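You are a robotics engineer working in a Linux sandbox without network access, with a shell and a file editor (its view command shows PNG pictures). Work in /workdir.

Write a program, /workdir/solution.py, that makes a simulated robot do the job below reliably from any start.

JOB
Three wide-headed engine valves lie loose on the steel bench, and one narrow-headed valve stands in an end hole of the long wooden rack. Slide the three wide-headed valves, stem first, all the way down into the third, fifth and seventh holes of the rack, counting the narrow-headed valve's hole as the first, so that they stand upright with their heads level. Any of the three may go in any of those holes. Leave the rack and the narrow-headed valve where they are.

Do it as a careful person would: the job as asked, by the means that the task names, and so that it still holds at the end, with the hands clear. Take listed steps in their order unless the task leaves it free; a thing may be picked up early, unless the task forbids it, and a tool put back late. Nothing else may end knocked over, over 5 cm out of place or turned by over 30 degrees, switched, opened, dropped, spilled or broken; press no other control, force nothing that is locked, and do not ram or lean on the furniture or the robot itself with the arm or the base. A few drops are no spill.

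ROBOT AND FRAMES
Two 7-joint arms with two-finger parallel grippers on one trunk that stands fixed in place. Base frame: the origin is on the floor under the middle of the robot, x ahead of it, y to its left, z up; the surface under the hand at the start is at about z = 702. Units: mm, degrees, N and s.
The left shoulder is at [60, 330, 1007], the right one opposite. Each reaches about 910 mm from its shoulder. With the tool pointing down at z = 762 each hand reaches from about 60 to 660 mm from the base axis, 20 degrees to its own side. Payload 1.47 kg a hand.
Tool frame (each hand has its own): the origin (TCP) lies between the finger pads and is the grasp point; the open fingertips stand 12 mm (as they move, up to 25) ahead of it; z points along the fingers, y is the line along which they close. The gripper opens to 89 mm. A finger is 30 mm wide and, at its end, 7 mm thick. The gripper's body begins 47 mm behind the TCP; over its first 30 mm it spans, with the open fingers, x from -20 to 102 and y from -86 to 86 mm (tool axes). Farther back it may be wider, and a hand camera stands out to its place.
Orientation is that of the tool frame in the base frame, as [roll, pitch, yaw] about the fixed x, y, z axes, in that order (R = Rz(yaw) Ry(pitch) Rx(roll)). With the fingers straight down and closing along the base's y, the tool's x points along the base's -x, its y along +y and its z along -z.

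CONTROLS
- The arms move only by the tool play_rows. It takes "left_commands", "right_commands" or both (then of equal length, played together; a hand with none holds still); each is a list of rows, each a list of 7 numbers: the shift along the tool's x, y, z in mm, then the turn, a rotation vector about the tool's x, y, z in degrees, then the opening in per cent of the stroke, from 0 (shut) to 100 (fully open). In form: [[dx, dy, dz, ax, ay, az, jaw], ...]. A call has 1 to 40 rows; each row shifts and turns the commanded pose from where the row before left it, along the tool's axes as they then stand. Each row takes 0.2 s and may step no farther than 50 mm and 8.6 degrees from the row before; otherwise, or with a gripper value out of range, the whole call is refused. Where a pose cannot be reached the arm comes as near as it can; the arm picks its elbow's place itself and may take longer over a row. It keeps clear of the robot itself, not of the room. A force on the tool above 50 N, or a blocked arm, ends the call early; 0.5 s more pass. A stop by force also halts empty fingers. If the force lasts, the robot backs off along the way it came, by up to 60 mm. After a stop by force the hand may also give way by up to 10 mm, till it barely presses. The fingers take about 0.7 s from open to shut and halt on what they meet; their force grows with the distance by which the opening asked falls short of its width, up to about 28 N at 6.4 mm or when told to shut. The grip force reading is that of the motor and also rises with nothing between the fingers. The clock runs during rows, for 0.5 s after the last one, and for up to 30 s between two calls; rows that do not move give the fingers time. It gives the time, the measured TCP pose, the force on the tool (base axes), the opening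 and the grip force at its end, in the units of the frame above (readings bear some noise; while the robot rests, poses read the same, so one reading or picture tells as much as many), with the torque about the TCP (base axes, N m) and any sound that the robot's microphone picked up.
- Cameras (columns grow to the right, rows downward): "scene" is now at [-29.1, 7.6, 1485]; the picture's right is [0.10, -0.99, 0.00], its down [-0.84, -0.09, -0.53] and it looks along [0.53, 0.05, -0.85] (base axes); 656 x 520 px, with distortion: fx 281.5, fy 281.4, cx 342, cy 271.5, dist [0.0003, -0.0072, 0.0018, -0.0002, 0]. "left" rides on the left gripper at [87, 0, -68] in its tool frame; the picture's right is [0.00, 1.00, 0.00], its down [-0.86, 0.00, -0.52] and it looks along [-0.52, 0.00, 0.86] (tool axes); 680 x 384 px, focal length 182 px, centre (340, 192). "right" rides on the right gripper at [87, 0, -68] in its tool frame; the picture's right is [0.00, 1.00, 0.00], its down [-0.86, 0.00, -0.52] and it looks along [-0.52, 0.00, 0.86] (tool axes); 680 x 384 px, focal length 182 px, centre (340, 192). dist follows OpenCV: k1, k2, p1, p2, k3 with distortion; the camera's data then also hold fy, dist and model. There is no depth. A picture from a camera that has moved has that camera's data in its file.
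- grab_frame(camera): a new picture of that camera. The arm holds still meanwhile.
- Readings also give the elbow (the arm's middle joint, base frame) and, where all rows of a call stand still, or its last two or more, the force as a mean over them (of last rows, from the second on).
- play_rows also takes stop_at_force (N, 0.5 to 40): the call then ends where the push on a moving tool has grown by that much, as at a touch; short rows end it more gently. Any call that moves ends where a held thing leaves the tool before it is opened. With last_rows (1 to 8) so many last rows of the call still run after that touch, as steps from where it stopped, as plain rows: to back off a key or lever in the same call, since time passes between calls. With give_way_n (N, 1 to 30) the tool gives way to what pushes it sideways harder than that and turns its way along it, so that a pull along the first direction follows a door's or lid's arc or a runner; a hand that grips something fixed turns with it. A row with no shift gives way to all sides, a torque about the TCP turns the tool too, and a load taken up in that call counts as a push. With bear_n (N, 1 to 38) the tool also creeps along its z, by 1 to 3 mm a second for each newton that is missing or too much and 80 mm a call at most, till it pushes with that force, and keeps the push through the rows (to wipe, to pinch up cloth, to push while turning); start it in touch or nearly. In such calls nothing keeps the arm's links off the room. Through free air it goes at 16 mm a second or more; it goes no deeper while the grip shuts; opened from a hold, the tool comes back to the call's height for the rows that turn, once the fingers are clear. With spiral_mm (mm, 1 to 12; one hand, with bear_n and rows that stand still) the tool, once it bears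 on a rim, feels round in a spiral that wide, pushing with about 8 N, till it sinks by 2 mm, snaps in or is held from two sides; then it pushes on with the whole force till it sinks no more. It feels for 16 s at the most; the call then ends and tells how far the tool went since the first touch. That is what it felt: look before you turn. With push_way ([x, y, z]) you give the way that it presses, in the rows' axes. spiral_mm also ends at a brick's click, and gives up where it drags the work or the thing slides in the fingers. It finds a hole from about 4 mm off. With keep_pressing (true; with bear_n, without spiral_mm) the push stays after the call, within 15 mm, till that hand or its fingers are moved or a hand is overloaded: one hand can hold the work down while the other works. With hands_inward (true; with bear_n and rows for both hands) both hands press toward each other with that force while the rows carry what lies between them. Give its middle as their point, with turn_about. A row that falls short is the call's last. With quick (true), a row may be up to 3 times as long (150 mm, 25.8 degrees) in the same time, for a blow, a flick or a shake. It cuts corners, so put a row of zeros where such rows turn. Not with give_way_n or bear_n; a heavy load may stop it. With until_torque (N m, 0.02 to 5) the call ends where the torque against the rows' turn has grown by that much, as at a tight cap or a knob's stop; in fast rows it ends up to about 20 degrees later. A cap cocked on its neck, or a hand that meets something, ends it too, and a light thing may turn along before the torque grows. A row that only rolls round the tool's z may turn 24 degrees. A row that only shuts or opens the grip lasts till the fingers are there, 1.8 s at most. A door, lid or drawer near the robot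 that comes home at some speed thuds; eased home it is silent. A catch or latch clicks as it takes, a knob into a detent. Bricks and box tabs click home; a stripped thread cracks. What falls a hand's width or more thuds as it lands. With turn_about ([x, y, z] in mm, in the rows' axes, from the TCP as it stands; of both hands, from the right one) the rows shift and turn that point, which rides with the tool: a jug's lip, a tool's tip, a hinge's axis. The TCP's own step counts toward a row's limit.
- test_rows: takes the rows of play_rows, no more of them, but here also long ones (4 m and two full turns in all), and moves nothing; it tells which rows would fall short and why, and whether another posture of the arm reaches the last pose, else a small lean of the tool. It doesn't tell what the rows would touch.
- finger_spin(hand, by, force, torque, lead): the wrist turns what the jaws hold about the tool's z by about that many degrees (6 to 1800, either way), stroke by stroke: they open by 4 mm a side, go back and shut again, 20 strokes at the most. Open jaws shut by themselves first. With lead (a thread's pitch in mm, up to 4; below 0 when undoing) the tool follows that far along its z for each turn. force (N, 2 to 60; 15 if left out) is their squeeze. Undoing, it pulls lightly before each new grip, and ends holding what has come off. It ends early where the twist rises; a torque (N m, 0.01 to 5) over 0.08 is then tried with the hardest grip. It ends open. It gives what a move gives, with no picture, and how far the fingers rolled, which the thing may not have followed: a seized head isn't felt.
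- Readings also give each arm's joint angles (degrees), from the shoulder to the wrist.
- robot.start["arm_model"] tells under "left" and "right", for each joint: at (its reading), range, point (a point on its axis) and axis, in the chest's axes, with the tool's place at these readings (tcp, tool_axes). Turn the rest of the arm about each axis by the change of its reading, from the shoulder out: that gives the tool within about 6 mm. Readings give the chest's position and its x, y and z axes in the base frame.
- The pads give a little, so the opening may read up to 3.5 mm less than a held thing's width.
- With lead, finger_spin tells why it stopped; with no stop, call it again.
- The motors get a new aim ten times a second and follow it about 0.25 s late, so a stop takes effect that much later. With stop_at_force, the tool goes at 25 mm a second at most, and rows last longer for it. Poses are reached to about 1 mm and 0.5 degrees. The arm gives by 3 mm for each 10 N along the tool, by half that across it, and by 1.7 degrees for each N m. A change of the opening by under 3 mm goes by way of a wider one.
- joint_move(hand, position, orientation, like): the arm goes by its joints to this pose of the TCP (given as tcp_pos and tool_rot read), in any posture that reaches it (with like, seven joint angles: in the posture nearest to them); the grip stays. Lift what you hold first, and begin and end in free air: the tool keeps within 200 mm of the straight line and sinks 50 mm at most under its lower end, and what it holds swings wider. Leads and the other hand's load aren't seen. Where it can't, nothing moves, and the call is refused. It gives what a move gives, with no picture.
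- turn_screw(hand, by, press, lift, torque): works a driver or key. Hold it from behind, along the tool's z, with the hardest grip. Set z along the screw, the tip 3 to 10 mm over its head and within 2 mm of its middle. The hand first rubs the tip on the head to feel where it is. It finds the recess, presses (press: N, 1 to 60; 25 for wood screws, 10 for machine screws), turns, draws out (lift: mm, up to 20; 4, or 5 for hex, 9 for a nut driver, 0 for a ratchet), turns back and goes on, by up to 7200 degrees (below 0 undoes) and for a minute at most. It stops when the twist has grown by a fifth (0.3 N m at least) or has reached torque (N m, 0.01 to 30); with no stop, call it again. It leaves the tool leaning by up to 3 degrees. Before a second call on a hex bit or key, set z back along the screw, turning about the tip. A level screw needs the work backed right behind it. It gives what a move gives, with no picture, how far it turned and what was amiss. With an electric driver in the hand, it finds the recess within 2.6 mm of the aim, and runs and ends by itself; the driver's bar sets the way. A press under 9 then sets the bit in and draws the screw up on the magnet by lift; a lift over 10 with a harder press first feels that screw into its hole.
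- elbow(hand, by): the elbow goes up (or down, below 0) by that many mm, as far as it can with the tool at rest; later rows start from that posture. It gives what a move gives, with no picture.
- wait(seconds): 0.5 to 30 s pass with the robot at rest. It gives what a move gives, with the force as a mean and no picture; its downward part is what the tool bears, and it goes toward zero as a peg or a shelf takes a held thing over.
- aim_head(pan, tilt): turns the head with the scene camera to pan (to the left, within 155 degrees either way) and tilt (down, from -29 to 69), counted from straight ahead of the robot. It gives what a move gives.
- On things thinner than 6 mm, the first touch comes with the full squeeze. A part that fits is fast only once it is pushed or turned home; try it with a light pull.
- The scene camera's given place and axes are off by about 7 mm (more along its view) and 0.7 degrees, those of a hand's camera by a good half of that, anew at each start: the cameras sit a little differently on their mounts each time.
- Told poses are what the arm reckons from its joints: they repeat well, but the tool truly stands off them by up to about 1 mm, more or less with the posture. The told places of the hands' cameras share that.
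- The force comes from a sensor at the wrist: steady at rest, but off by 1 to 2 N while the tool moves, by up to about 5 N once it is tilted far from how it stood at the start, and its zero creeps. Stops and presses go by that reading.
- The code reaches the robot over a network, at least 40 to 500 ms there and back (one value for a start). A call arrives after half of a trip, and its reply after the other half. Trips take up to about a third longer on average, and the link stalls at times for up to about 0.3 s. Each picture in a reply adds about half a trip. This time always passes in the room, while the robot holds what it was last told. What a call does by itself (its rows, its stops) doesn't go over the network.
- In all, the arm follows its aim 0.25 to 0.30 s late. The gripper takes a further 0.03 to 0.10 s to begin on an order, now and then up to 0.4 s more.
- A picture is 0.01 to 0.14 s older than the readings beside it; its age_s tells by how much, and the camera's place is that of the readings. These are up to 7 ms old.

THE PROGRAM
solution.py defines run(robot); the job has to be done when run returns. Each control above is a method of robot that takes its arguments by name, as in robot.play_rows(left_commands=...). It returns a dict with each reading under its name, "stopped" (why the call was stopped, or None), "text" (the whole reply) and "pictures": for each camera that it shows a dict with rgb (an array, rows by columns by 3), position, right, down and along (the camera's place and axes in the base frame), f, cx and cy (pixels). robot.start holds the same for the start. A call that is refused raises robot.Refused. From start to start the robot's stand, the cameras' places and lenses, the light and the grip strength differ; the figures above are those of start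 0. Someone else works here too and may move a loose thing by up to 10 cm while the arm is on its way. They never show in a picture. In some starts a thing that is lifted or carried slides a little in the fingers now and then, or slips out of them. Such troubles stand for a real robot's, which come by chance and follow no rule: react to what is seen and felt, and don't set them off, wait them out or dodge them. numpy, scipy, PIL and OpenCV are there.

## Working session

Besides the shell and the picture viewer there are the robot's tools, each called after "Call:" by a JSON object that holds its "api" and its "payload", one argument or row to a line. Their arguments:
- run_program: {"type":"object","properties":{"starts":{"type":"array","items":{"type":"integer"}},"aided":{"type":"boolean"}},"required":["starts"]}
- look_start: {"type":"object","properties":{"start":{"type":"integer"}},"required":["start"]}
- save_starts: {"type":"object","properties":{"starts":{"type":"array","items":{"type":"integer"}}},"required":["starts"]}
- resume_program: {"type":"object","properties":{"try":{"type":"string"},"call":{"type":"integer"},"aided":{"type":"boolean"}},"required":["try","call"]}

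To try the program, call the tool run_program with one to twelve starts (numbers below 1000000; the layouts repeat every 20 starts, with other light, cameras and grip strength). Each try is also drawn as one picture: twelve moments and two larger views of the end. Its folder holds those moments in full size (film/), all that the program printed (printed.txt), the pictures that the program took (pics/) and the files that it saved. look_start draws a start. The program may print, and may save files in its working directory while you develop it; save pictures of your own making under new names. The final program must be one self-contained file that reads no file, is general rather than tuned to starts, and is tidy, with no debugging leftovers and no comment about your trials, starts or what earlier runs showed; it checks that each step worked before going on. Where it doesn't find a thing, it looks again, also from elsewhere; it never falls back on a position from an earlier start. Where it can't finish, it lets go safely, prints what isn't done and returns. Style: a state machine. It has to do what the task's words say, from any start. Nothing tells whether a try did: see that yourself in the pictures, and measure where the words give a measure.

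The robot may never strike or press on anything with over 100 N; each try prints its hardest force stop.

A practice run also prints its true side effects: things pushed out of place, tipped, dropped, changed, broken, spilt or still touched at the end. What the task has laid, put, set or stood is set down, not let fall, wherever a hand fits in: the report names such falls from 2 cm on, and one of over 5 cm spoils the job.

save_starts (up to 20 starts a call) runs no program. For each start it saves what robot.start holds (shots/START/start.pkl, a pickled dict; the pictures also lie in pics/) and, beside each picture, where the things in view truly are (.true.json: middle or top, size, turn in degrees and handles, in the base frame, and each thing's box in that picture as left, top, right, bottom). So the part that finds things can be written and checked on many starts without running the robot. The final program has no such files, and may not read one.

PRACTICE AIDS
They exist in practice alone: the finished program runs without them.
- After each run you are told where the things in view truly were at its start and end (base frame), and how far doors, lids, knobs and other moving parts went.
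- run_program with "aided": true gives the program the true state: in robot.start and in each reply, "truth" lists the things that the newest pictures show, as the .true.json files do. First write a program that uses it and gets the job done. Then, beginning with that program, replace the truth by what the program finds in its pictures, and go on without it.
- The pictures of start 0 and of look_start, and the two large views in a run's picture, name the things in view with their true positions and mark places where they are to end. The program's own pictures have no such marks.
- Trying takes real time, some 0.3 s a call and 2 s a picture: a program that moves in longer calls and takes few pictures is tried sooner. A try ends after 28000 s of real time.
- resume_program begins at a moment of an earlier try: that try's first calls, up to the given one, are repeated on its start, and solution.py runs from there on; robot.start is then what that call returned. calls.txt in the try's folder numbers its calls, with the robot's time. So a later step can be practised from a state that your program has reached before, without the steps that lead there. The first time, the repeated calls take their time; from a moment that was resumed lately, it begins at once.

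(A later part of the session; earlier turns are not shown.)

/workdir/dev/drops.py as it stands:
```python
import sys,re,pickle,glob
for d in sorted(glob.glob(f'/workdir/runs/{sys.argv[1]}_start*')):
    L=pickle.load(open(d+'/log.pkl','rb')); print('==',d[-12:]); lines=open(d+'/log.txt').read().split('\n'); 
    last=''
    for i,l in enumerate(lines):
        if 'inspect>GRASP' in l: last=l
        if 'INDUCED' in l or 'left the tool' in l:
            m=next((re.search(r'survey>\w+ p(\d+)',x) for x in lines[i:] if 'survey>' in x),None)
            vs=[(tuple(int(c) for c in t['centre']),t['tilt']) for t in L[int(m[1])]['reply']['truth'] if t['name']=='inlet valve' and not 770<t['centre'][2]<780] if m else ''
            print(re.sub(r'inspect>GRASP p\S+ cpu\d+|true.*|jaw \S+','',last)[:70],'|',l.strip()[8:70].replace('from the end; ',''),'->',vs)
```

```bash
cd /workdir/dev && cat src/80_job.py
```

```text
# ---------------------------------------------------------------- the job

MOST_TROUBLES, MOST_SURVEYS = 14, 24


class State(Enum):
    LOCATE = auto()  # Find the rack roughly.
    CALIBRATE = auto()  # Measure the rack and the working hand's camera from three sides.
    SURVEY = auto()  # See which holes are filled and where valves lie.
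    CHOOSE = auto()  # Pick a valve, a hole and an arm.
    INSPECT = auto()  # Look at the valve from close by and plan its way.
    GRASP = auto()
    MOVE = auto()  # Lay a valve that is hard to get at in the open.
    RAISE = auto()  # Turn the valve upright.
    CARRY = auto()
    ALIGN = auto()  # Steer the tip over the hole.
    INSERT = auto()
    RELEASE = auto()
    RESEAT = auto()  # Take up a valve that leans in its hole.
    RECOVER = auto()  # Set down what is held and get clear.
    FINISH = auto()


class Job:
    def __init__(self, robot):
        self.robot = robot
        self.arms = [Arm(robot, "left"), Arm(robot, "right")]
        self.arm = None
        self.rack = None
        self.filled = set()
        self.lying = []
        self.passed_over = []  # Arms, kinds of grasp and valves for which no way was found.
        self.doubted = []  # Valves that a closer look did not bear out.
        self.direct = True
        self.valve = self.number = self.grasp = self.path = None
        self.held = self.mouth = None
        self.misses = self.reseats = self.surveys = self.vain_searches = 0
        self.troubles = []

    def run(self):
        handlers = {
            State.LOCATE: self.locate, State.CALIBRATE: self.calibrate,
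            State.SURVEY: self.survey, State.CHOOSE: self.choose, State.INSPECT: self.inspect,
            State.GRASP: self.take, State.MOVE: self.move_into_open,
            State.RAISE: self.turn_upright, State.CARRY: self.carry, State.ALIGN: self.align,
            State.INSERT: self.insert, State.RELEASE: self.release, State.RESEAT: self.reseat,
            State.RECOVER: self.recover}
        state = State.LOCATE
        while state is not State.FINISH:
            try:
                state = handlers[state]()
            except (Trouble, self.robot.Refused) as trouble:
                self.troubles.append(str(trouble))
                hopeless = len(self.troubles) > MOST_TROUBLES + 2
                state = State.FINISH if hopeless else State.RECOVER
        self.finish()

    @property
    def bench(self):
        return self.rack.bench if self.rack else BENCH_Z

    @property
    def open_holes(self):
        return [number for number in WANTED_HOLES if number not in self.filled]

    def obstacles(self, but):
        standing = [self.rack.seated(number) for number in (1, *self.filled)]
        return [self.rack, *standing, *(valve for valve in self.lying if valve is not but)]

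    # Looking round.

    def locate(self):
        for pan in (None, 0, 35, -35):
            if pan is not None:
                self.robot.aim_head(pan=pan, tilt=55)
            view = View(self.robot.grab_frame(camera="scene")["pictures"]["scene"])
            self.rack = spot_rack(view, BENCH_Z)
            if self.rack:
                self.arm = min(self.arms, key=lambda arm: arm.sign * self.rack.y)
                return State.CALIBRATE
            if pan is None:
                for arm in self.arms:
                    arm.park(BENCH_Z)
        raise Trouble("the rack is nowhere to be seen")

    def look_from(self, ahead, aside, swing, pitch=0.0):
        """A picture from that far before the rack's middle and toward the arm's own side,
        with the hand swung round from facing the rack."""
        front, sign = self.rack.front, self.arm.sign
        axes = hold_axes(heading_of(-front) + sign * swing, pitch)
        camera = self.rack.pose.origin + ahead * front + sign * aside * np.cross(front, UP)
        origin = np.append((camera - axes @ CAMERA_AT)[:2], self.bench + TRAVEL_HEIGHT)
        self.arm.travel(Pose(origin, axes))
        return self.arm.look()

    def calibrate(self):
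        for arm in self.arms:
            if arm is not self.arm:
                arm.park(self.bench)
        self.arm.rise(self.bench)
        self.arm.grip(100)
        aside = 25 * (len(self.troubles) % 3)
        views = [self.look_from(130, aside, 0)]
        self.rack = spot_rack(views[0], self.bench) or self.rack
        views += [self.look_from(20, -30, 90, 25), self.look_from(0, aside, 180)]
        fit = fit_rack(views, self.rack, np.zeros(6))
        if not fit:
            self.rack = None
            raise Trouble("the rack could not be measured")
        rack, mount = fit
        first, last = (max(face_over(view, rack, number, NARROW_FACE_RADIUS) for view in views)
                       for number in (1, HOLE_COUNT))
        if abs(first - last) < 0.2:
            self.rack = None
            raise Trouble("the narrow-headed valve was not seen")
        self.rack = rack if first > last else replace(rack, heading=rack.heading + 180)
        self.arm.mount = mount
        return State.SURVEY

    def follow_rack(self, view):
        """Take note if the picture shows the rack in another place."""
        fit = fit_rack([view], self.rack)
        if not fit:
            rough = spot_rack(view, self.bench)
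            fit = rough and fit_rack([view], rough)
        if fit:
            rack = fit[0]
            if abs(wrapped(rack.heading - self.rack.heading)) > 90:
                rack = replace(rack, heading=rack.heading + 180)
            if any(np.linalg.norm(rack.hole(n) - self.rack.hole(n)) > 4 for n in WANTED_HOLES):
                self.rack = rack

    def doubts(self, valve):
        return sum(same_stem(valve, other) for other in self.doubted)

    def survey(self):
        self.surveys += 1
        self.filled, self.lying, glimpsed = set(), [], []
        for viewpoint in ((-5, 0, 180), (140, 0, 0), (10, 220, 180), (10, -220, 180),
                          (0, 100, 0), (0, -100, 0)):
            try:
                view = self.look_from(*viewpoint)
            except self.robot.Refused:
                continue
            self.follow_rack(view)
            self.filled |= {n for n in WANTED_HOLES if face_over(view, self.rack, n) > 0.55}
            found = find_lying(view, self.rack) if self.open_holes else []
            for score, valve in found:
                seen_twice = any(valve.is_near(other, 12, 8) for other in glimpsed)
                if ((score > PLAIN or seen_twice)
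                        and not any(same_stem(valve, known) for known in self.lying)):
                    self.lying.append(valve)
            glimpsed += [valve for _, valve in found]
            if sum(not self.doubts(valve) for valve in self.lying) >= len(self.open_holes):
                break
        return State.CHOOSE if self.open_holes and self.surveys < MOST_SURVEYS else State.FINISH

    def choose(self):
        def effort(option):
            """A level hand has most room when it works across the body."""
            direct, arm, number, valve = option
            aside = arm.sign * self.rack.hole(number)[1]
            return (self.doubts(valve), not direct, direct and aside > 0, arm is not self.arm,
                    aside, arm.sign * valve.middle[1])

        options = product((True, False), self.arms, self.open_holes, self.lying)
        for direct, arm, number, valve in sorted(options, key=effort):
            if any(how == (arm, direct) and same_stem(valve, known)
                   for how, known in self.passed_over):
                continue
            self.direct, self.valve, self.number = direct, valve, number
            self.grasp = find_grasp(valve, self.obstacles(valve), direct)
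            if self.grasp and arm is self.arm:
                return State.INSPECT
            if self.grasp:
                self.arm = arm
                return State.CALIBRATE
        self.passed_over = []
        self.vain_searches += 1
        raise Trouble("no loose valve was found that a hand can take")

    # Taking a valve.

    def pass_over(self):
        self.passed_over.append(((self.arm, self.direct), self.valve))
        self.arm.rise(self.bench)
        return State.CHOOSE

    def inspect(self):
        arm = self.arm
        arm.grip(self.grasp.jaw)
        look = self.grasp.above(LOOK_HEIGHT)
        try:
            arm.travel(look.shifted(UP * (self.bench + TRAVEL_HEIGHT - look.origin[2])))
        except self.robot.Refused:
            return self.pass_over()
        for _ in range(3):
            if not arm.reaches([self.grasp.above(LOOK_HEIGHT), self.grasp.pose]):
                return self.pass_over()
            arm.follow([self.grasp.above(LOOK_HEIGHT)], 35)
            seen = [valve for _, valve in find_lying(arm.look(), self.rack, self.valve)
                    if valve.is_near(self.valve, 30, 28)]
            if not seen:
                self.doubted.append(self.valve)
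                raise Trouble("the valve is no longer where it was seen")
            self.lying = [seen[0] if valve is self.valve else valve for valve in self.lying]
            self.valve = seen[0]
            self.grasp = find_grasp(self.valve, self.obstacles(self.valve), self.direct)
            if self.grasp is None:
                return self.pass_over()
            if arm.pose.is_near(self.grasp.above(LOOK_HEIGHT), 10, 8):
                break
        obstacles = self.obstacles(self.valve)
        ways = (ways_to_hole(self.grasp, self.rack, self.number, arm.sign, obstacles)
                if self.direct else ways_into_open(self.grasp, self.rack, obstacles))
        self.path = next((path for path, test in islice(ways, 16) if arm.reaches(test)), None)
        return State.GRASP if self.path else self.pass_over()

    def take(self):
        arm, grasp, valve = self.arm, self.grasp, self.valve
        arm.jaw = grasp.jaw
        arm.follow([grasp.above(45)])
        if arm.follow([grasp.above(6), grasp.pose], [5, 2], touch=4):
            if not arm.pose.is_near(grasp.pose, 7, 4):
                raise Trouble("the fingers met something on their way down")
            arm.follow([arm.pose.shifted(UP * 3.5)])
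        if self.direct:
            shifts = grid_of(np.arange(-8, 8.1), np.arange(-8, 8.1), np.arange(-3, 3.1))
            score, valve = match_face(arm.look(), valve, shifts @ grasp.pose.axes.T)
            if score < 0.45:
                raise Trouble("the valve is not between the fingers")
        self.shut_on(valve.to_local(arm.pose))
        self.misses = self.reseats = 0
        self.lying = [other for other in self.lying if other is not self.valve]
        return State.RAISE if self.direct else State.MOVE

    def shut_on(self, valve):
        """Shut the fingers on a valve, given in the tool frame; they draw it to their middle."""
        self.arm.grip(0)
        self.held = Valve(valve.face * (1, 0, 1), unit(valve.axis * (1, 0, 1)))
        if not 5 < self.arm.opening < 11:
            self.arm.grip(GRASP_JAW + 20)
            raise Trouble("the fingers did not shut on the stem")

    def set_down(self, pose):
        """Lower the held valve onto the bench, open the fingers and lift them clear."""
        arm = self.arm
        arm.follow([pose], 2, touch=4)
        arm.grip(self.grasp.jaw)
        self.held = None
        arm.follow([arm.pose.shifted(-arm.pose.axes[:, 2] * 45)], 15)

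    def move_into_open(self):
        self.arm.follow(self.path[:-1])
        self.set_down(self.path[-1])
        self.arm.rise(self.bench)
        return State.SURVEY

    def turn_upright(self):
        self.arm.follow(self.path)
        return State.CARRY

    # Putting it in.

    def see_held(self, view):
        """Measure the valve in the fingers anew. None if the picture doesn't show it."""
        tool = self.arm.pose
        valve = find_held(view, tool, self.held.to_base(tool))
        if valve:
            self.held = valve.to_local(tool)
        return valve

    def carry(self):
        for _ in range(3):
            view = self.arm.look()
            if self.see_held(view):
                self.follow_rack(view)
                self.arm.follow(carrying_path(self.arm.pose, self.held, self.rack, self.number))
                return State.ALIGN
            self.arm.follow([self.arm.pose.shifted(UP * 15 + self.rack.front * 8)])
        raise Trouble("the valve could not be seen in the fingers")

    def align(self):
        arm = self.arm
        for attempt in range(7):
            view = arm.look()
            valve = self.see_held(view)
            self.mouth = find_hole(view, self.rack.hole(self.number))
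            if valve is None or self.mouth is None:
                # From higher up and farther back, the tip hides less and has another ground.
                self.follow_rack(view)
                tip = self.rack.hole(self.number) + UP * (HOVER + 8) - self.rack.front * attempt
            elif np.linalg.norm((valve.tip - self.mouth)[:2]) < 1.2 and valve.tilt < 1.2:
                return State.INSERT
            else:
                tip = self.mouth + UP * HOVER
            arm.follow([upright_at(arm.pose, self.held, tip)], 10)
        raise Trouble("the tip could not be brought over the hole")

    def see_in_hole(self, guess):
        """The valve whose stem enters the hole, measured by its face; or None."""
        view = self.arm.look()
        shifts = grid_of(np.arange(-9, 9.1, 1.5), np.arange(-9, 9.1, 1.5), np.arange(-21, 13, 1.5))
        score, valve = match_face(view, guess, shifts)
        if score < 0.5:
            return None
        return fit_valve(view, valve, lambda valve: np.cross(self.mouth - valve.face, valve.axis))

    def depth_of(self, valve):
        return self.mouth[2] - valve.tip[2]

    def insert(self):
        arm = self.arm
        depths, steps = (-6, 4, HOLE_DEPTH - 6, HOLE_DEPTH + 6), (4, 2, 4, 1.5)
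        for force in (4, 6, 8):
            reached = self.depth_of(self.held.to_base(arm.pose))
            legs = [(upright_at(arm.pose, self.held, self.mouth - UP * depth), step)
                    for depth, step in zip(depths, steps) if depth > reached + 1]
            if legs:
                arm.follow(*zip(*legs), touch=force)
            valve = self.see_in_hole(self.held.to_base(arm.pose))
            if valve is None:
                break
            if self.depth_of(valve) > HOLE_DEPTH - 4:
                self.held = valve.to_local(arm.pose)
                return State.RELEASE
            if self.depth_of(valve) < 5:
                break
            self.held = valve.to_local(arm.pose)
        self.lift_out()
        self.misses += 1
        if self.misses > 4:
            raise Trouble("the stem did not go down the hole")
        return State.ALIGN

    def lift_out(self):
        """Lift the held valve till its tip is over the rack."""
        lacking = self.rack.top + HOVER - self.arm.pose.to_base(self.held.tip)[2]
        if lacking > 0:
            self.arm.follow([self.arm.pose.shifted(UP * lacking)], 8)

    def release(self):
        arm = self.arm
        arm.grip(12, rows=6)  # The valve settles between fingers that are barely open.
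        arm.grip(GRASP_JAW, rows=4)
        valve = self.see_in_hole(self.held.to_base(arm.pose))
        seated = valve is not None and self.depth_of(valve) > HOLE_DEPTH - 4
        if seated and valve.tilt > 1.9 and self.reseats < 3:
            self.held = valve.to_local(arm.pose)
            return State.RESEAT
        self.held = None
        arm.follow([backed_off(arm.pose)], 15)
        arm.rise(self.bench)
        if not seated:
            raise Trouble("the valve was not seen standing in its hole")
        self.passed_over = []
        return State.SURVEY

    def reseat(self):
        """Take a valve that has tipped against its hole's wall, to put it in anew."""
        arm = self.arm
        self.reseats += 1
        shift = (self.held.at(GRIP_AT) - self.grasp.held.at(GRIP_AT)) * (1, 0, 1)
        arm.follow([arm.pose.shifted(arm.pose.axes @ shift)], 3)
        self.shut_on(Valve(self.held.face - shift, self.held.axis))
        self.lift_out()
        return State.ALIGN

    # Getting out of trouble.

    @property
    def over_rack(self):
        place = np.append(self.arm.pose.origin[:2], self.rack.top)
        return self.rack.distance(place) < 30

    def lay_down(self):
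        """Take the held valve back the way it came, and lay it on the bench."""
        arm = self.arm
        if self.direct and self.over_rack:
            self.lift_out()
            arm.follow([arm.pose.shifted(self.rack.front * BEFORE_RACK)])
        nearest = np.argmin([np.linalg.norm(turn_of(arm.pose.axes.T @ pose.axes))
                             + np.linalg.norm(arm.pose.origin - pose.origin) / 10
                             for pose in self.path])
        arm.follow([self.path[nearest].shifted(UP * 15), *self.path[nearest::-1]])
        self.set_down(self.grasp.pose)

    def recover(self):
        arm = self.arm
        if arm:
            if arm.holds:
                self.lay_down()
            elif self.held and arm.pose.axes[2, 0] > 0.9 and self.over_rack:
                arm.grip(GRASP_JAW)  # Level fingers would catch the head of a valve in its hole.
                arm.follow([backed_off(arm.pose)], 15)
            self.held = None
            arm.rise(self.bench)
        if len(self.troubles) > MOST_TROUBLES or self.vain_searches > 2:
            return State.FINISH
        if self.rack is None:
            return State.LOCATE
        return State.CALIBRATE if arm.mount is None else State.SURVEY

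    def finish(self):
        if self.open_holes:
            numbers = ", ".join(map(str, self.open_holes))
            print(f"Not done: no valve stands in hole {numbers}; {self.troubles[-1]}.")
        else:
            print("Done: the three wide-headed valves stand in holes 3, 5 and 7.")


def run(robot):
    Job(robot).run()
```

```bash
cd /workdir/dev && cat src/30_rack.py src/40_lying.py src/50_upright.py
```

```text
# ---------------------------------------------------------------- finding the rack

SEARCH_LOW, SEARCH_HIGH = np.array([150.0, -620.0]), np.array([900.0, 620.0])


def spot_rack(view, bench):
    """Rough place of a wood-coloured bar of the rack's size, or None."""
    cell = 5.0
    top, seen, places = view.top_view(view.wooden, SEARCH_LOW, SEARCH_HIGH, bench + 35, cell)
    top = np.where(seen, top, 0.3).astype(np.float32)
    offsets = square_grid(48, cell)
    best, rack = 0.55, None
    for heading in range(0, 180, 3):
        along = np.abs(offsets @ direction(heading)[:2]) - RACK_SIZE[0] / 2
        across = np.abs(offsets @ direction(heading + 90)[:2]) - RACK_SIZE[1] / 2
        gap = np.maximum(along, across)
        inside, around = gap < 0, (gap > 15) & (gap < 45)
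        kernel = (inside / inside.sum() - around / around.sum()).astype(np.float32)
        score = cv2.filter2D(top, -1, kernel, borderType=cv2.BORDER_CONSTANT)
        peak = np.unravel_index(score.argmax(), score.shape)
        if score[peak] > best:
            best, rack = score[peak], Rack(*places[peak][:2], heading, bench)
    return rack


def rack_outline(view, rack):
    """Points of the rack's outline in its own frame, and their normals in the picture."""
    half = RACK_SIZE / 2
    eye = rack.pose.to_local(view.pose.origin)
    points, normals = [], []
    for axis, signs in product(range(3), product((-1, 1), repeat=2)):
        others = [i for i in range(3) if i != axis]
        facing = np.array(signs) * eye[others] > half[others]
        if facing[0] == facing[1]:
            continue
        line = np.zeros((int(RACK_SIZE[axis] / (8 if axis == 0 else 3)), 3))
        line[:, others] = np.array(signs) * half[others]
        line[:, axis] = np.linspace(4 - half[axis], half[axis] - 4, len(line))
        pixels = view.project(rack.pose.to_base(line))
        normal = normals_of(pixels[-1] - pixels[0])
        normal *= np.sign(normal @ (pixels.mean(axis=0) - view.project(rack.pose.origin)))
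        points.append(line)
        normals.append(np.tile(normal, (len(line), 1)))
    return np.vstack(points), np.vstack(normals)


def rack_edges(view, rack, reach):
    """Where the wood ends near the rack's outline: own points, pixels and normals."""
    points, normals = rack_outline(view, rack)
    pixels = view.project(rack.pose.to_base(points))
    wood = blurred(view.wood, 0.7)
    found, strength = steepest_rise(-wood, pixels, normals, reach)
    inner, outer = sample(wood, found - 3 * normals), sample(wood, found + 3 * normals)
    inner_grey = sample(view.grey, found - 3 * normals)
    good = (view.shows(found + 3 * normals) & view.shows(found - 3 * normals)
            & (inner > 0.35 * inner_grey + 4) & (outer < 0.35 * inner) & (strength > 0.2 * inner))
    return points[good], found[good], normals[good]


def fit_rack(views, rack, mount=None, reaches=(14, 7, 3, 3)):
    """Fit the rack to its outline in the views. Given a mount, that of their camera and
    the bench's height are fitted as well. Returns the rack and the mount, or None."""
    values = np.array([rack.x, rack.y, rack.heading])
    expected, spread = values, np.array([30.0, 30.0, 10.0])
    if mount is not None:
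        values = np.concatenate([values, [rack.bench], mount])
        expected = np.concatenate([expected, [BENCH_Z], np.zeros(6)])
        spread = np.concatenate([spread, [1.0], [2.5] * 3, [0.2] * 3])

    def model(values):
        if mount is None:
            return Rack(*values, rack.bench)
        for view in views:
            view.set_mount(values[4:])
        return Rack(*values[:4])

    def misses(values, edges):
        pose = model(values).pose
        return np.concatenate([np.sum((view.project(pose.to_base(points)) - found) * normals, 1)
                               for view, (points, found, normals) in zip(views, edges)])

    def costs(values, edges, scale):
        miss = misses(values, edges)
        robust = np.sign(miss) * scale * np.sqrt(np.log1p((miss / scale) ** 2))
        return np.concatenate([robust, (values - expected) / spread])

    for reach in reaches:
        edges = [rack_edges(view, model(values), reach) for view in views]
        if sum(len(points) for points, _, _ in edges) < 30:
            return None
        values = least_squares(costs, values, args=(edges, reach / 5)).x
    close = np.abs(misses(values, edges)) < 1.2
    points = np.vstack([points for points, _, _ in edges])[close]
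    at_ends = np.abs(points[:, 0]) > RACK_SIZE[0] / 2 - 1
    if close.sum() < 35 * len(views) or at_ends.sum() < 8 or close.mean() < 0.7:
        return None
    return model(values), values[4:]


def rack_shadow(view, rack, margin):
    """1 where the rack, widened by `margin` pixels, covers the picture."""
    covered = np.zeros(view.grey.shape, np.uint8)
    corners = np.clip(view.project(rack.corners()), -3000, 3000).astype(np.int32)
    cv2.fillConvexPoly(covered, cv2.convexHull(corners), 1)
    return cv2.dilate(covered, np.ones((2 * margin + 1,) * 2, np.uint8))


# ---------------------------------------------------------------- finding lying valves

HEAD_PROFILE = ((0, 19), (1, 20), (2.5, 20), (5, 14.5), (8, 9.5), (12, 6.3))
LEANING_TILTS = (60.0, 54.0, 48.0, 42.0)  # Head on the rack's top, or stem on its edge.
PLAIN, DOUBTFUL = 0.76, 0.55  # Scores of a match.


def valve_outline(view, valve):
    """Points of a valve's outline and their normals in the picture: of the head, and of
    either side of the stem."""
    rings = np.vstack([circle(valve.at(s), valve.axis, r, 24) for s, r in HEAD_PROFILE])
    pixels = view.project(rings).astype(np.float32)
    hull = cv2.convexHull(pixels, returnPoints=False)[:, 0]
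    hull = np.append(hull, hull[0])
    way = np.append(0, np.cumsum(np.linalg.norm(np.diff(pixels[hull], axis=0), axis=1)))
    marks = np.linspace(0, way[-1], 32, endpoint=False)
    head = np.column_stack([np.interp(marks, way, column) for column in rings[hull].T])
    head_normals = outward(view.project(head))
    sideways = unit(np.cross(valve.axis, valve.middle - view.pose.origin))
    stem_way = unit(view.project(valve.tip) - view.project(valve.face))
    off_stem = (np.abs((head - valve.face) @ sideways) > 7) | (head_normals @ stem_way < 0)
    stem = valve.at(np.linspace(30, VALVE_LENGTH - 2, 18))
    stem_normals = np.tile(normals_of(stem_way), (len(stem), 1))
    return [(head[off_stem], head_normals[off_stem]),
            (stem + STEM_RADIUS * sideways, stem_normals),
            (stem - STEM_RADIUS * sideways, stem_normals)]


def match_lying(view, valve, bench, way, alongs, acrosses, turns):
    """The best of the valve's copies that are turned and shifted along and across `way`,
    with its score from 0 to 1."""
    middle = valve.middle
    along, across, swing = (grid.ravel() for grid in np.meshgrid(alongs, acrosses, turns))
    shifts = np.outer(along, way) + np.outer(across, np.cross(UP, way))
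    swings = turn(np.outer(swing, UP))
    parts = [(view.project((points - middle) @ swings.transpose(0, 2, 1)
                           + (middle + shifts)[:, None]), normals)
             for points, normals in valve_outline(view, valve)]
    head, left, right = (view.edge_evidence(*part).mean(axis=1) for part in parts)
    rim, normals = parts[0]
    inside = rim + (rim.mean(axis=1, keepdims=True) - rim) * 0.35
    darker = sample(view.shade, rim + 3 * normals, 0) - sample(view.shade, inside, 0)
    head = 0.6 * head + 0.4 * np.clip(darker / 0.12, 0, 1).mean(axis=1)
    head *= 1 - sample(view.wooden, inside, 0).mean(axis=1)
    scores = np.sqrt(head * (left + right) / 2)
    best = scores > scores.max() - 0.015
    best &= np.linalg.norm(shifts - shifts[scores.argmax()], axis=1) < 6
    return scores.max(), Valve.lying(middle + shifts[best].mean(axis=0),
                                     valve.heading + swing[best].mean(), bench, valve.tilt)


def bare_around(view, valve, on_rack):
    """Share of the ground on either side of the stem that is bare bench."""
    sides = np.outer([-22, -14, 14, 22], direction(valve.heading + 90))
    pixels = view.project(valve.at(np.linspace(40, VALVE_LENGTH + 5, 16))[:, None] + sides)
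    in_sight = view.shows(pixels) & (sample(on_rack, pixels, 0) == 0)
    return np.where(in_sight, sample(view.bare, pixels, 0), 0.7).mean()


def same_stem(one, other):
    """Whether two matches lie on one line and overlap."""
    offset = (other.at(np.linspace(0, VALVE_LENGTH, 14)) - one.middle)[:, :2]
    return np.sum((np.abs(offset @ direction(one.heading)[:2]) < VALVE_LENGTH / 2)
                  & (np.abs(offset @ direction(one.heading + 90)[:2]) < 8)) >= 4


def same_in_view(view, one, other):
    """Whether two matches show on one line and overlap in the picture."""
    level = [Valve.about((face + tip) / 2, heading_of(tip - face), 90) for face, tip in
             ([view.at_height(view.project(end), BENCH_Z) for end in (valve.face, valve.tip)]
              for valve in (one, other))]
    return same_stem(*level)


def spot_stems(view, bench, on_rack):
    """Middles and headings of thin straight things on the bench near the camera."""
    cell, height = 1.5, bench + 8
    reach = view.pose.origin[2] - height + 70
    low, high = view.pose.origin[:2] - reach, view.pose.origin[:2] + reach
    top, seen, places = view.top_view(view.shade, low, high, height, cell)
    pixels = view.project(places)
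    seen &= sample(on_rack, pixels, 0) == 0
    slope = slope_of(blurred(top, 0.8))[..., ::-1] * seen[..., None]
    offsets = square_grid(28, cell)
    headings = np.arange(0, 180, 4)
    scores = []
    for heading in headings:
        bar = ((np.abs(offsets @ direction(heading)[:2]) < 40)
               & (np.abs(offsets @ direction(heading + 90)[:2]) < 6)).astype(np.float32)
        strength = edge_strength(slope, heading + 90, 0.05)
        rising, falling = (cv2.filter2D(np.maximum(sign * strength, 0), -1, bar / bar.sum())
                           for sign in (-1, 1))
        scores.append(np.minimum(rising, falling))
    bare = cv2.blur(np.where(seen, sample(view.bare, pixels, 0), 0.7), (41, 41))
    best, scores = np.argmax(scores, axis=0), np.max(scores, axis=0) * bare ** 2
    stems = []
    while len(stems) < 10 and scores.max() > 0.03:
        peak = np.unravel_index(scores.argmax(), scores.shape)
        heading = headings[best[peak]]
        stems.append((places[peak], heading))
        offset = places - places[peak]
        scores[(np.abs(offset @ direction(heading)) < 70)
               & (np.abs(offset @ direction(heading + 90)) < 12)] = 0
    return stems


def valve_in_line(view, place, way, bench, tilt):
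    """A valve of that tilt whose stem shows on the line from `place` along `way`."""
    normal = np.cross(way, place - view.pose.origin)
    heading = min(heading_of(way) + np.arange(-60, 61),
                  key=lambda heading: abs(direction(heading, tilt) @ normal))
    tip = view.at_height(view.project(place + 50 * way), bench + STEM_RADIUS)
    return Valve.lying(tip - direction(heading, tilt) * VALVE_LENGTH / 2, heading, bench, tilt)


def find_lying(view, rack, expected=None):
    """Scores and places of valves that lie on the bench or lean on the rack in a hand's
    picture, the plainest first. `expected` is one that is known to lie about there."""
    on_rack = rack_shadow(view, rack, 1)
    guesses = [(expected, direction(expected.heading), 10)] if expected else []
    for (place, heading), sign in product(spot_stems(view, rack.bench, on_rack), (-1, 1)):
        way = sign * direction(heading)
        for tilt in (LYING_TILT, *LEANING_TILTS):
            valve = valve_in_line(view, place, way, rack.bench, tilt)
            if tilt == LYING_TILT or rack.distance(valve.face) < 55:
                guesses.append((valve, way, 45))
    matches = []
    for valve, way, reach in guesses:
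        _, valve = match_lying(view, valve, rack.bench, way, np.arange(-reach, reach + 1, 2.0),
                               np.arange(-4, 5, 2.0), np.arange(-6, 7, 2.0))
        score, valve = match_lying(view, valve, rack.bench, way, np.arange(-5, 6, 1.0),
                                   np.arange(-3, 3.1, 0.75), np.arange(-3, 3.1, 1.0))
        score -= 0.4 * (1 - bare_around(view, valve, on_rack))
        gap = rack.distance(valve.surface()).min()
        if score > DOUBTFUL and gap > -8 and (valve.lies_flat or gap < 9):
            matches.append((score, valve))
    found = []
    for score, valve in sorted(matches, key=lambda match: -match[0]):
        if not any(same_in_view(view, valve, other) for _, other in found):
            found.append((score, valve))
    return found


# ---------------------------------------------------------------- finding upright valves

GLINT_AT, GLINT_RADIUS = 126.5, 2.9  # Where the groove near the tip catches the light.


def grid_of(*ranges):
    return np.array(list(product(*ranges)))


def match_face(view, valve, shifts):
    """The shifted copy of a valve whose dark face fits best, with its score from 0 to 1."""
    ring = circle(valve.face, valve.axis, FACE_RADIUS, 40)
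    normals = outward(view.project(ring))
    pixels = view.project(ring + shifts[:, None])
    rise = sample(view.shade, pixels + 1.5 * normals) - sample(view.shade, pixels - 1.5 * normals)
    scores = np.clip(rise / 0.25, -0.3, 1).mean(axis=1) + 0.05 * rise.mean(axis=1)
    return scores.max(), Valve(valve.face + shifts[scores.argmax()], valve.axis)


def find_glint(view, valve):
    """The bright spot near a held valve's tip, moved onto the stem's middle line, or None."""
    window = np.round(view.project(valve.at(GLINT_AT))) + grid_of(range(-2, 3), range(-28, 19))
    around = np.array([(-2.5, 0), (2.5, 0), (-2, -2), (2, -2), (0, -3), (0, -6)])
    contrast = sample(view.grey, window) - sample(view.grey, window[:, None] + around).max(axis=1)
    if contrast.max() < 0.12 * np.median(view.grey):
        return None
    spot = window[contrast.argmax()] + grid_of(range(-2, 3), range(-2, 2))
    brightness = sample(view.grey, spot)
    weight = np.maximum(brightness - (brightness.max() + brightness.min()) / 2, 0)
    glint = weight @ spot / weight.sum()
    stem = glint - np.outer(range(3, 9), (0, 1))
    sides = [steepest_rise(view.rgb[..., 0], stem + (4 * side, 0),
                           np.tile((side, 0), (len(stem), 1)), 2.5)[0] for side in (-1, 1)]
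    return np.array([np.median(sides[0][:, 0] + sides[1][:, 0]) / 2, glint[1]])


def fit_valve(view, valve, end_misses):
    """Fit a valve to the edge of its face and to what `end_misses` knows of its other end.
    None if the picture doesn't bear it out."""
    first, second = square_to(valve.axis)
    spokes = circle(np.zeros(3), valve.axis, FACE_RADIUS, 48)

    def model(values):
        return Valve(valve.face + values[:3],
                     unit(valve.axis + (values[3] * first + values[4] * second) / VALVE_LENGTH))

    def ring(values):
        fitted = model(values)
        square = unit(spokes - np.outer(spokes @ fitted.axis, fitted.axis))
        return view.project(fitted.face + FACE_RADIUS * square)

    def costs(values, found, normals, weights):
        miss = np.sum((ring(values) - found) * normals, axis=1)
        robust = np.sign(miss) * 0.5 * np.sqrt(np.log1p((miss / 0.5) ** 2))
        return np.concatenate([robust * weights, end_misses(model(values))])

    values = np.zeros(5)
    for reach in (4, 2.5, 2):
        normals = outward(ring(values))
        found, strength = steepest_rise(view.grey, ring(values), normals, reach)
        weights = np.sqrt(np.clip(strength / (0.1 * np.median(view.grey)) - 0.3, 0, 1))
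        values = least_squares(costs, values, args=(found, normals, weights)).x
    close = np.abs(np.sum((ring(values) - found) * normals, axis=1)) < 0.8
    return model(values) if np.mean(close & (weights > 0.4)) > 0.5 else None


def find_held(view, tool, guess):
    """The upright valve between the fingers, which may have slid from `guess`, or None."""
    shifts = grid_of(np.arange(-22, 13, 1.5), np.arange(-3, 3.1, 1.0), np.arange(-12, 19, 1.5))
    swung = [Valve(guess.face, turn(tool.axes[:, 1] * angle) @ guess.axis)
             for angle in (-14, -7, 0, 7, 14)]
    score, valve = max((match_face(view, valve, shifts @ tool.axes.T) for valve in swung),
                       key=lambda match: match[0])
    glint = find_glint(view, valve) if score > 0.5 else None
    if glint is None:
        return None

    def glint_misses(valve):
        toward = view.pose.origin - valve.face
        toward = unit(toward - (toward @ valve.axis) * valve.axis)
        return 4 * (view.project(valve.at(GLINT_AT) + GLINT_RADIUS * toward) - glint)

    return fit_valve(view, valve, glint_misses)


def find_hole(view, guess):
    """The dark mouth of the hole nearest to `guess`, seen from above, or None."""
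    shifts = grid_of(np.arange(-14, 14.1, 0.5), np.arange(-14, 14.1, 0.5), [0])
    away = unit((guess - view.pose.origin) * (1, 1, 0))
    spokes = circle(np.zeros(3), UP, 1.0, 24)
    spokes = spokes[spokes @ away < 0.75]  # The held valve hides the far side.
    red = np.log(blurred(view.rgb[..., 0], 0.6) + 15)
    core, rim = (sample(red, view.project(guess + shifts[:, None] + radius * spokes))
                 for radius in (2.5, 6.5))
    contrast = np.percentile(rim, 20, axis=1) - core.mean(axis=1)
    if contrast.max() < 0.5:
        return None
    centre = guess + shifts[contrast.argmax()]
    for _ in range(2):
        pixels = view.project(centre + 4.5 * spokes)
        found, _ = steepest_rise(view.rgb[..., 0], pixels, unit(pixels - view.project(centre)), 2.5)
        radii = [np.linalg.norm(view.at_height(pixel, guess[2]) - centre) for pixel in found]
        terms = np.column_stack([spokes[:, :2], np.ones(len(spokes))])
        centre = centre + np.append(np.linalg.lstsq(terms, radii, rcond=None)[0][:2], 0)
    return centre


def face_over(view, rack, number, radius=FACE_RADIUS):
    """From 0 to 1: a smooth dark disc is where the face of a valve seated in that hole
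    would be."""
    face = rack.seated(number).face
    spokes = circle(np.zeros(3), UP, radius + 0.5, 32)
    if view.shows(view.project(face + 1.3 * spokes)).mean() < 0.9:
        return 0.0
    faces = face + grid_of(np.arange(-9, 9.1, 1.0), np.arange(-9, 9.1, 1.0), [0])[:, None]
    rim = view.edge_evidence(view.project(faces + spokes), outward(view.project(face + spokes)))
    inside = view.project(faces + np.vstack([0.3 * spokes, 0.7 * spokes]))
    plain = sample(view.smooth * (1 - view.wooden), inside, 0)
    return np.max(rim.mean(axis=1) * plain.mean(axis=1))
```

```bash
cd /workdir/dev && cat tail_dev.py x_drop.py build.sh lib.py mont.py; ls ../runs | tail -8; python3 drops.py 016
```

```text
# ======== development harness ========
import pickle, time, builtins, traceback
_LOGF = open('log.txt', 'w')
def _log(*a): builtins.print(*a, file=_LOGF, flush=True)
class _Proxy:
    def __init__(s, r): s._r = r; s.last = r.start; s.pics = []; s.state = ''; s.truth = r.start.get('truth'); s.job = None
    def __getattr__(s, k):
        f = getattr(s._r, k)
        if k not in ('play_rows', 'joint_move', 'grab_frame', 'test_rows', 'aim_head'): return f
        def call(**kw):
            try: r = f(**kw)
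            except s._r.Refused as e:
                _log('   REFUSED', k, str(e)[:200]); raise
            if r.get('truth'): s.truth = r['truth']
            if k == 'grab_frame':
                cam = kw['camera']; j = s.job
                s.pics.append(dict(tag=s.state, cam=cam, pic=r['pictures'][cam], state={a: b for a, b in s.last.items() if a not in ('pictures', 'arm_model')},
                                   reply={a: b for a, b in r.items() if a != 'pictures'}, mount=j.arm and j.arm.mount,
                                   rack=j.rack and (j.rack.x, j.rack.y, j.rack.heading, j.rack.bench), held=j.held and (j.held.face, j.held.axis), number=j.number))
            elif k == 'test_rows':
                if 'fall short' in r['text']: _log('   test:', r['text'][:110].replace('\n', ' '))
            else:
                s.last = r
                if r['stopped']:
                    h = s.job.arm.side
                    _log('   stop:', r['stopped'][:90], r[h + '_tcp_pos'], r[h + '_ft_force'])
            return r
        return call
def run(robot):
    np.set_printoptions(precision=1, suppress=True, linewidth=200)
    P = _Proxy(robot); job = Job(P); P.job = job
    def near(p):
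        vs = [t for t in (P.truth or []) if t['name'] == 'inlet valve']
        if not vs: return ''
        t = min(vs, key=lambda t: np.linalg.norm(t['centre'] - p)); return f"true {t['centre']} t{t['tilt']}"
    def wrap(name):
        f = getattr(job, name)
        def g():
            P.state = name; t = time.process_time(); n0 = len(P.pics)
            try:
                if name in HOOKS: HOOKS[name](job)
                r = f()
            except (Trouble, robot.Refused) as e:
                _log(f"{P.last['clock']:.0f} {name} TROUBLE {str(e)[:100]} pics {n0}-{len(P.pics)-1}")
                if 'short' in str(e): _log('      ', job.arm.pose.origin, job.arm.reading[job.arm.side + '_joint angles'], job.arm.reading['text'][:200].replace('\n', ' '))
                raise
            a = job.arm; x = ''
            if name == 'calibrate': x = f'{a.side} rack {job.rack.x:.1f} {job.rack.y:.1f} {job.rack.heading:.1f} {job.rack.bench:.1f} mount {a.mount}'
            if name == 'survey': x = f'filled {sorted(job.filled)} lying ' + ' '.join(f'{v.middle[:2]}h{v.heading:.0f}'+(f't{v.tilt:.0f}' if abs(v.tilt-82.7)>1 else '') for v in job.lying)
            if name == 'inspect' and job.grasp: x = f'{job.valve.middle[:2]} h{job.valve.heading:.0f} t{job.valve.tilt:.0f} {'direct' if job.direct else 'INDIRECT'} roll {job.grasp.roll} jaw {job.grasp.jaw} hole {job.number} {near(job.valve.middle)}'
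            if name in ('take', 'carry', 'align', 'insert') and job.held:
                v = job.held.to_base(a.pose); x = f'face {job.held.face} tip {job.held.tip} mid {v.middle} tilt {v.tilt:.1f} {near(v.middle)}'
                if name == 'align': x += f' mouth {job.mouth[:2]} off {(job.mouth-job.rack.hole(job.number))[:2]}'
            if name in ('turn_upright', 'insert'): x += f" J {np.round(a.reading[a.side + '_joint angles']).astype(int)}"
            if name == 'release': x = near(job.rack.seated(job.number).middle)
            if name != 'choose' or r is not State.INSPECT:
                _log(f"{P.last['clock']:.0f} {name}>{r.name} p{n0}-{len(P.pics)-1} cpu{time.process_time()-t:.0f} {x}")
            return r
        setattr(job, name, g)
    for name in STATES: wrap(name)
    try: job.run()
    except Exception:
        _log(traceback.format_exc()); builtins.print('CRASH')
    finally: pickle.dump(P.pics, open('log.pkl', 'wb'))
STATES = 'locate calibrate survey choose inspect take move_into_open turn_upright carry align insert release reseat recover'.split()
HOOKS = {}

# ---- stress: let the valve go during the turn
import random
_rng = random.Random()
_drops = [0]
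def _turn(self):
    arm = self.arm
    if _drops[0] < N_DROPS:
        _drops[0] += 1
        rows = arm.rows(self.path, 30, 8.4)
        k = len(rows) - _rng.randint(LOW, HIGH)
        n = 2 if k > len(rows) - 14 else 3
        arm.play(rows[:k] + [r[:6] + [14] for r in rows[k:k + n]] + rows[k + n:k + n + 2] + arm.still_rows(3))
        _log('   INDUCED at', len(rows) - k, 'from the end; opening', arm.opening, 'tcp', arm.pose.origin)
        if not arm.holds: raise Trouble('induced')
        near = int(np.argmin([np.linalg.norm(turn_of(arm.pose.axes.T @ p.axes)) for p in self.path]))
        arm.follow(self.path[near:])
    else:
        arm.follow(self.path)
    return State.CARRY
Job.turn_upright = _turn
N_DROPS, LOW, HIGH = 8, 10, 20
#!/bin/bash
cd /workdir/dev
if [ "$1" = final ]; then cat src/*.py > ../solution.py; else cat src/*.py tail_dev.py $2 > ../solution.py; fi
python3 -m py_compile ../solution.py && rm -rf ../__pycache__ && wc -l ../solution.py
import glob,pickle,sys
for f in sorted(glob.glob('/workdir/dev/src/*.py')): exec(compile(open(f).read(),f,'exec'))
np.set_printoptions(precision=2,suppress=True,linewidth=160)
def load(run): return pickle.load(open(f'/workdir/runs/{run}/log.pkl','rb'))
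def true_rack(truth):
    for t in truth:
        if t['name']=='wooden valve rack': return Rack(t['centre'][0],t['centre'][1],t['yaw']+90)
import sys
from PIL import Image
out=sys.argv[1]; cols=int(sys.argv[2]); sc=float(sys.argv[3]); fs=sys.argv[4:]
ims=[Image.open(f).convert('RGB') for f in fs]
ims=[i.resize((int(i.width*sc),int(i.height*sc)),Image.LANCZOS) for i in ims]
w=max(i.width for i in ims); h=max(i.height for i in ims)
W=Image.new('RGB',(w*cols,h*((len(ims)+cols-1)//cols)))
for k,i in enumerate(ims): W.paste(i,((k%cols)*w,(k//cols)*h))
W.save(out)
012_start6
012_start8
013_start3
014_start3
015_start3
016_start1
016_start3
016_start6
== s/016_start1
33  [403.4 168.6] h2 t83 direct roll 0  hole 3  | at 10 opening 7.2 tcp [425.5 165.1 786.9] -> [((404, 47, 714), 83), ((404, -73, 714), 83)]
89  [403.4  48.7] h2 t83 direct roll 0  hole 5  | at 11 opening 7.2 tcp [425.2  45.  784.9] -> [((404, -73, 714), 83)]
169  [403.  -72.7] h2 t83 direct roll 0  hole 7  | at 13 opening 7.2 tcp [425.  -71.8 782.2] -> []
== s/016_start3
34  [ 351.6 -174.8] h2 t83 direct roll 0  hole 7  | at 13 opening 7.2 tcp [ 373.9 -172.5  782.7] -> [((354, 67, 714), 83), ((354, -53, 714), 83)]
86  [351.9 -54.8] h2 t83 direct roll 0  hole 5  | at 11 opening 7.2 tcp [374.3 -53.1 785.3] -> [((354, 67, 714), 83)]
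182  [354.4  68.3] h1 t83 direct roll 0  hole 3  | at 15 opening 0.0 tcp [376.   64.5 779.8] -> [((437, 52, 714), 83)]
267  [363.1  49.7] h-78 t83 direct roll 0  hole 3  | at 18 opening 0.0 tcp [376.   76.  767.7] -> [((413, 46, 714), 83)]
295  [415.6  47.9] h-72 t83 direct roll -12  hole 3  | at 12 opening 7.9 tcp [372.   71.8 784.1] -> []
== s/016_start6
35  [ 353.9 -173.5] h2 t83 direct roll 0  hole 7  | at 10 opening 7.2 tcp [ 375.2 -171.9  786.8] -> [((354, 67, 714), 83), ((354, -53, 714), 83)]
89  [353.6 -53.7] h2 t83 direct roll 0  hole 5  | at 11 opening 7.2 tcp [374.8 -51.9 784.4] -> [((354, 67, 714), 83)]
184  [352.5  68.2] h2 t83 direct roll 0  hole 3  | at 18 opening 0.0 tcp [374.2  64.6 767.5] -> [((416, 40, 714), 83)]
218  [416.6  42.4] h-74 t83 direct roll -12  hole 3  | at 18 opening 0.0 tcp [370.8  67.7 768.1] -> [((409, 45, 714), 83)]
248  [410.4  46.9] h-76 t83 direct roll -12  hole 3  | at 19 opening 0.0 tcp [371.7  71.1 758.9] -> [((433, 47, 714), 83)]
641  [363.5  51.3] h-80 t83 direct roll 0  hole 3  | at 17 opening 0.0 tcp [381.6  77.6 775.9] -> [((442, 56, 714), 83)]
```

```bash
cd /workdir && sed -n '25,200p' runs/016_start6/log.txt | cut -c1-210
```

```text
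138 release>SURVEY p21-21 cpu0 true [481.0, -77.0, 775.0] t0
142 survey>CHOOSE p22-22 cpu4 filled [5, 7] lying [355.9  69.6]h2
142 choose>CALIBRATE p23-22 cpu0 
169 calibrate>SURVEY p23-25 cpu1 right rack 479.9 -51.2 270.2 701.1 mount [ 0.5 -1.5 -9.5  0.2  0.1  0. ]
172 survey>CHOOSE p26-26 cpu4 filled [5, 7] lying [354.8  67.5]h3
184 inspect>GRASP p27-27 cpu2 [352.5  68.2] h2 t83 direct roll 0 jaw 36.0 hole 3 true [354.0, 67.0, 714.0] t83
194 take>RAISE p28-28 cpu0 face [37.5 -0.   3. ] tip [-92.3   0.   20.6] mid [351.6  68.4 715.9] tilt 82.7 true [354.0, 69.0, 714.0] t83
   INDUCED at 18 from the end; opening 0.0 tcp [374.2  64.6 767.5]
199 turn_upright TROUBLE induced pics 29-28
201 recover>SURVEY p29-28 cpu0 
205 survey>CHOOSE p29-29 cpu5 filled [5, 7] lying [414.9  41.5]h-75
218 inspect>GRASP p30-30 cpu2 [416.6  42.4] h-74 t83 direct roll -12 jaw 22 hole 3 true [416.0, 40.0, 714.0] t83
227 take>RAISE p31-31 cpu0 face [36.   0.   6.7] tip [-94.    0.   23.5] mid [416.7  42.4 715. ] tilt 83.0 true [418.0, 41.0, 714.0] t83
   INDUCED at 18 from the end; opening 0.0 tcp [370.8  67.7 768.1]
230 turn_upright TROUBLE induced pics 32-31
233 recover>SURVEY p32-31 cpu0 
237 survey>CHOOSE p32-32 cpu4 filled [5, 7] lying [407.1  46. ]h-76
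248 inspect>GRASP p33-33 cpu2 [410.4  46.9] h-76 t83 direct roll -12 jaw 22 hole 3 true [409.0, 45.0, 714.0] t83
259 take>RAISE p34-34 cpu0 face [35.5  0.   7.1] tip [-94.5   0.   23. ] mid [410.3  47.  716.4] tilt 83.3 true [412.0, 46.0, 714.0] t83
   INDUCED at 19 from the end; opening 0.0 tcp [371.7  71.1 758.9]
262 turn_upright TROUBLE induced pics 35-34
264 recover>SURVEY p35-34 cpu0 
268 survey>CHOOSE p35-35 cpu4 filled [5, 7] lying [437.6  35.9]h-84t60
290 inspect>GRASP p36-38 cpu7 [432.9  47.5] h-86 t83 INDIRECT roll 40 jaw 19 hole 3 true [433.0, 47.0, 714.0] t83
301 take TROUBLE the fingers did not shut on the stem pics 39-38
304 recover>SURVEY p39-38 cpu0 
308 survey>CHOOSE p39-39 cpu4 filled [5, 7] lying [435.6  47.5]h-83
324 inspect>CHOOSE p40-40 cpu2 
343 inspect>GRASP p41-43 cpu7 [432.   44.2] h-74 t83 INDIRECT roll 15 jaw 19 hole 3 true [437.0, 47.0, 714.0] t83
   stop: stopped in row 9 (right hand): the force on the tool changed by as much as was asked; the  [421.1, 56.8, 742.0] [1.5, 0.3, 1.3]
351 take TROUBLE the fingers met something on their way down pics 44-43
354 recover>SURVEY p44-43 cpu0 
357 survey>CHOOSE p44-44 cpu4 filled [5, 7] lying [435.8  48.7]h-83
357 choose>CALIBRATE p45-44 cpu0 
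381 calibrate>SURVEY p45-47 cpu1 left rack 485.1 -51.0 268.8 702.1 mount [-0.2  0.7 -5.2 -0.  -0.4  0.1]
384 survey>CHOOSE p48-48 cpu4 filled [5, 7] lying [437.5  49. ]h-81
402 inspect>CHOOSE p49-49 cpu3 [436.7  48.9] h-81 t83 direct roll -22 jaw 20 hole 3 true [437.0, 47.0, 714.0] t83
411 inspect TROUBLE the valve is no longer where it was seen pics 50-50
415 recover>SURVEY p51-50 cpu0 
   REFUSED joint_move it found no way there; nothing moved
456 survey>CHOOSE p51-55 cpu20 filled [5, 7] lying [443.2  37.3]h-88t60
469 inspect TROUBLE the valve is no longer where it was seen pics 56-56
472 recover>SURVEY p57-56 cpu0 
512 survey>CHOOSE p57-61 cpu19 filled [5, 7] lying [434.7  47.7]h-83 [521.2 409.8]h89
512 choose>CALIBRATE p62-61 cpu0 
536 calibrate>SURVEY p62-64 cpu1 right rack 484.6 -51.2 269.0 701.2 mount [ 0.5 -1.5 -9.5  0.2  0.1 -0. ]
583 survey>CHOOSE p65-70 cpu23 filled [5, 7] lying [435.5  48.4]h-82
604 inspect>GRASP p71-72 cpu4 [434.7  48.9] h-81 t83 INDIRECT roll 15 jaw 19 hole 3 true [437.0, 47.0, 714.0] t83
613 take>MOVE p73-72 cpu0 face [-50.   -0.   10.5] tip [80.   0.  26.7] mid [435.   48.9 713.3] tilt 83.2 true [436.0, 47.0, 714.0] t83
625 move_into_open>SURVEY p73-72 cpu0 
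630 survey>CHOOSE p73-73 cpu4 filled [5, 7] lying [361.   50.5]h-80
641 inspect>GRASP p74-74 cpu2 [363.5  51.3] h-80 t83 direct roll 0 jaw 36.0 hole 3 true [363.0, 49.0, 714.0] t83
650 take>RAISE p75-75 cpu0 face [35.7  0.   5.1] tip [-94.2   0.   22.2] mid [363.4  51.2 714. ] tilt 82.7 true [364.0, 50.0, 714.0] t83
   INDUCED at 17 from the end; opening 0.0 tcp [381.6  77.6 775.9]
654 turn_upright TROUBLE induced pics 76-75
656 recover>SURVEY p76-75 cpu0 
705 survey>CHOOSE p76-81 cpu24 filled [5, 7] lying [441.7  56.5]h-84 [512.  401.9]h92
   REFUSED joint_move it found no way there; nothing moved
711 inspect>CHOOSE p82-81 cpu0 [512.  401.9] h92 t83 direct roll 0 jaw 36.0 hole 3 true [442.0, 56.0, 714.0] t83
711 choose>CALIBRATE p82-81 cpu0 
729 calibrate>SURVEY p82-84 cpu1 left rack 485.4 -51.0 268.8 702.1 mount [-0.3  0.7 -5.3 -0.  -0.3  0.1]
   REFUSED joint_move it found no way there; nothing moved
768 survey>CHOOSE p85-89 cpu19 filled [5, 7] lying [444.   57.9]h-84 [433.3  54.2]h-82
782 inspect>GRASP p90-90 cpu3 [435.5  49.1] h-86 t83 INDIRECT roll 40 jaw 19 hole 3 true [442.0, 56.0, 714.0] t83
794 take TROUBLE the fingers did not shut on the stem pics 91-90
796 recover>SURVEY p91-90 cpu0 
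   REFUSED joint_move it found no way there; nothing moved
835 survey>CHOOSE p91-95 cpu19 filled [5, 7] lying [443.5  57.5]h-87
849 inspect TROUBLE the valve is no longer where it was seen pics 96-96
853 recover>SURVEY p97-96 cpu0 
   REFUSED joint_move it found no way there; nothing moved
893 survey>CHOOSE p97-101 cpu20 filled [5, 7] lying [442.6  57.8]h-86
915 inspect>GRASP p102-104 cpu7 [443.   57.6] h-86 t83 INDIRECT roll 40 jaw 19 hole 3 true [442.0, 56.0, 714.0] t83
927 take TROUBLE the fingers did not shut on the stem pics 105-104
929 recover>SURVEY p105-104 cpu0 
   REFUSED joint_move it found no way there; nothing moved
968 survey>CHOOSE p105-109 cpu19 filled [5, 7] lying [441.  57.]h-87
985 inspect TROUBLE the valve is no longer where it was seen pics 110-111
989 recover>SURVEY p112-111 cpu0 
   REFUSED joint_move it found no way there; nothing moved
1029 survey>CHOOSE p112-116 cpu19 filled [5, 7] lying [441.4  57.9]h-86
1042 inspect>GRASP p117-117 cpu3 [437.6  56. ] h-81 t83 INDIRECT roll 15 jaw 19 hole 3 true [443.0, 56.0, 714.0] t83
   stop: stopped in row 9 (left hand): the force on the tool changed by as much as was asked; the c [429.0, 70.7, 741.8] [-0.1, 1.0, 0.0]
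1050 take TROUBLE the fingers met something on their way down pics 118-117
1052 recover>SURVEY p118-117 cpu0 
1092 survey>CHOOSE p118-122 cpu19 filled [5, 7] lying [442.5  59.4]h-87 [520.8 410.5]h90
1106 inspect TROUBLE the valve is no longer where it was seen pics 123-123
1110 recover>SURVEY p124-123 cpu0 
   REFUSED joint_move it found no way there; nothing moved
   REFUSED joint_move it found no way there; nothing moved
1144 survey>CHOOSE p124-127 cpu15 filled [5, 7] lying [441.1  59.1]h-87
1156 inspect>GRASP p128-128 cpu3 [435.7  57.8] h-81 t83 INDIRECT roll 15 jaw 19 hole 3 true [441.0, 57.0, 714.0] t83
   stop: stopped in row 9 (left hand): the force on the tool changed by as much as was asked; the c [427.2, 71.5, 742.2] [-0.5, 1.6, -0.1]
1164 take TROUBLE the fingers met something on their way down pics 129-128
1167 recover>FINISH p129-128 cpu0 
```

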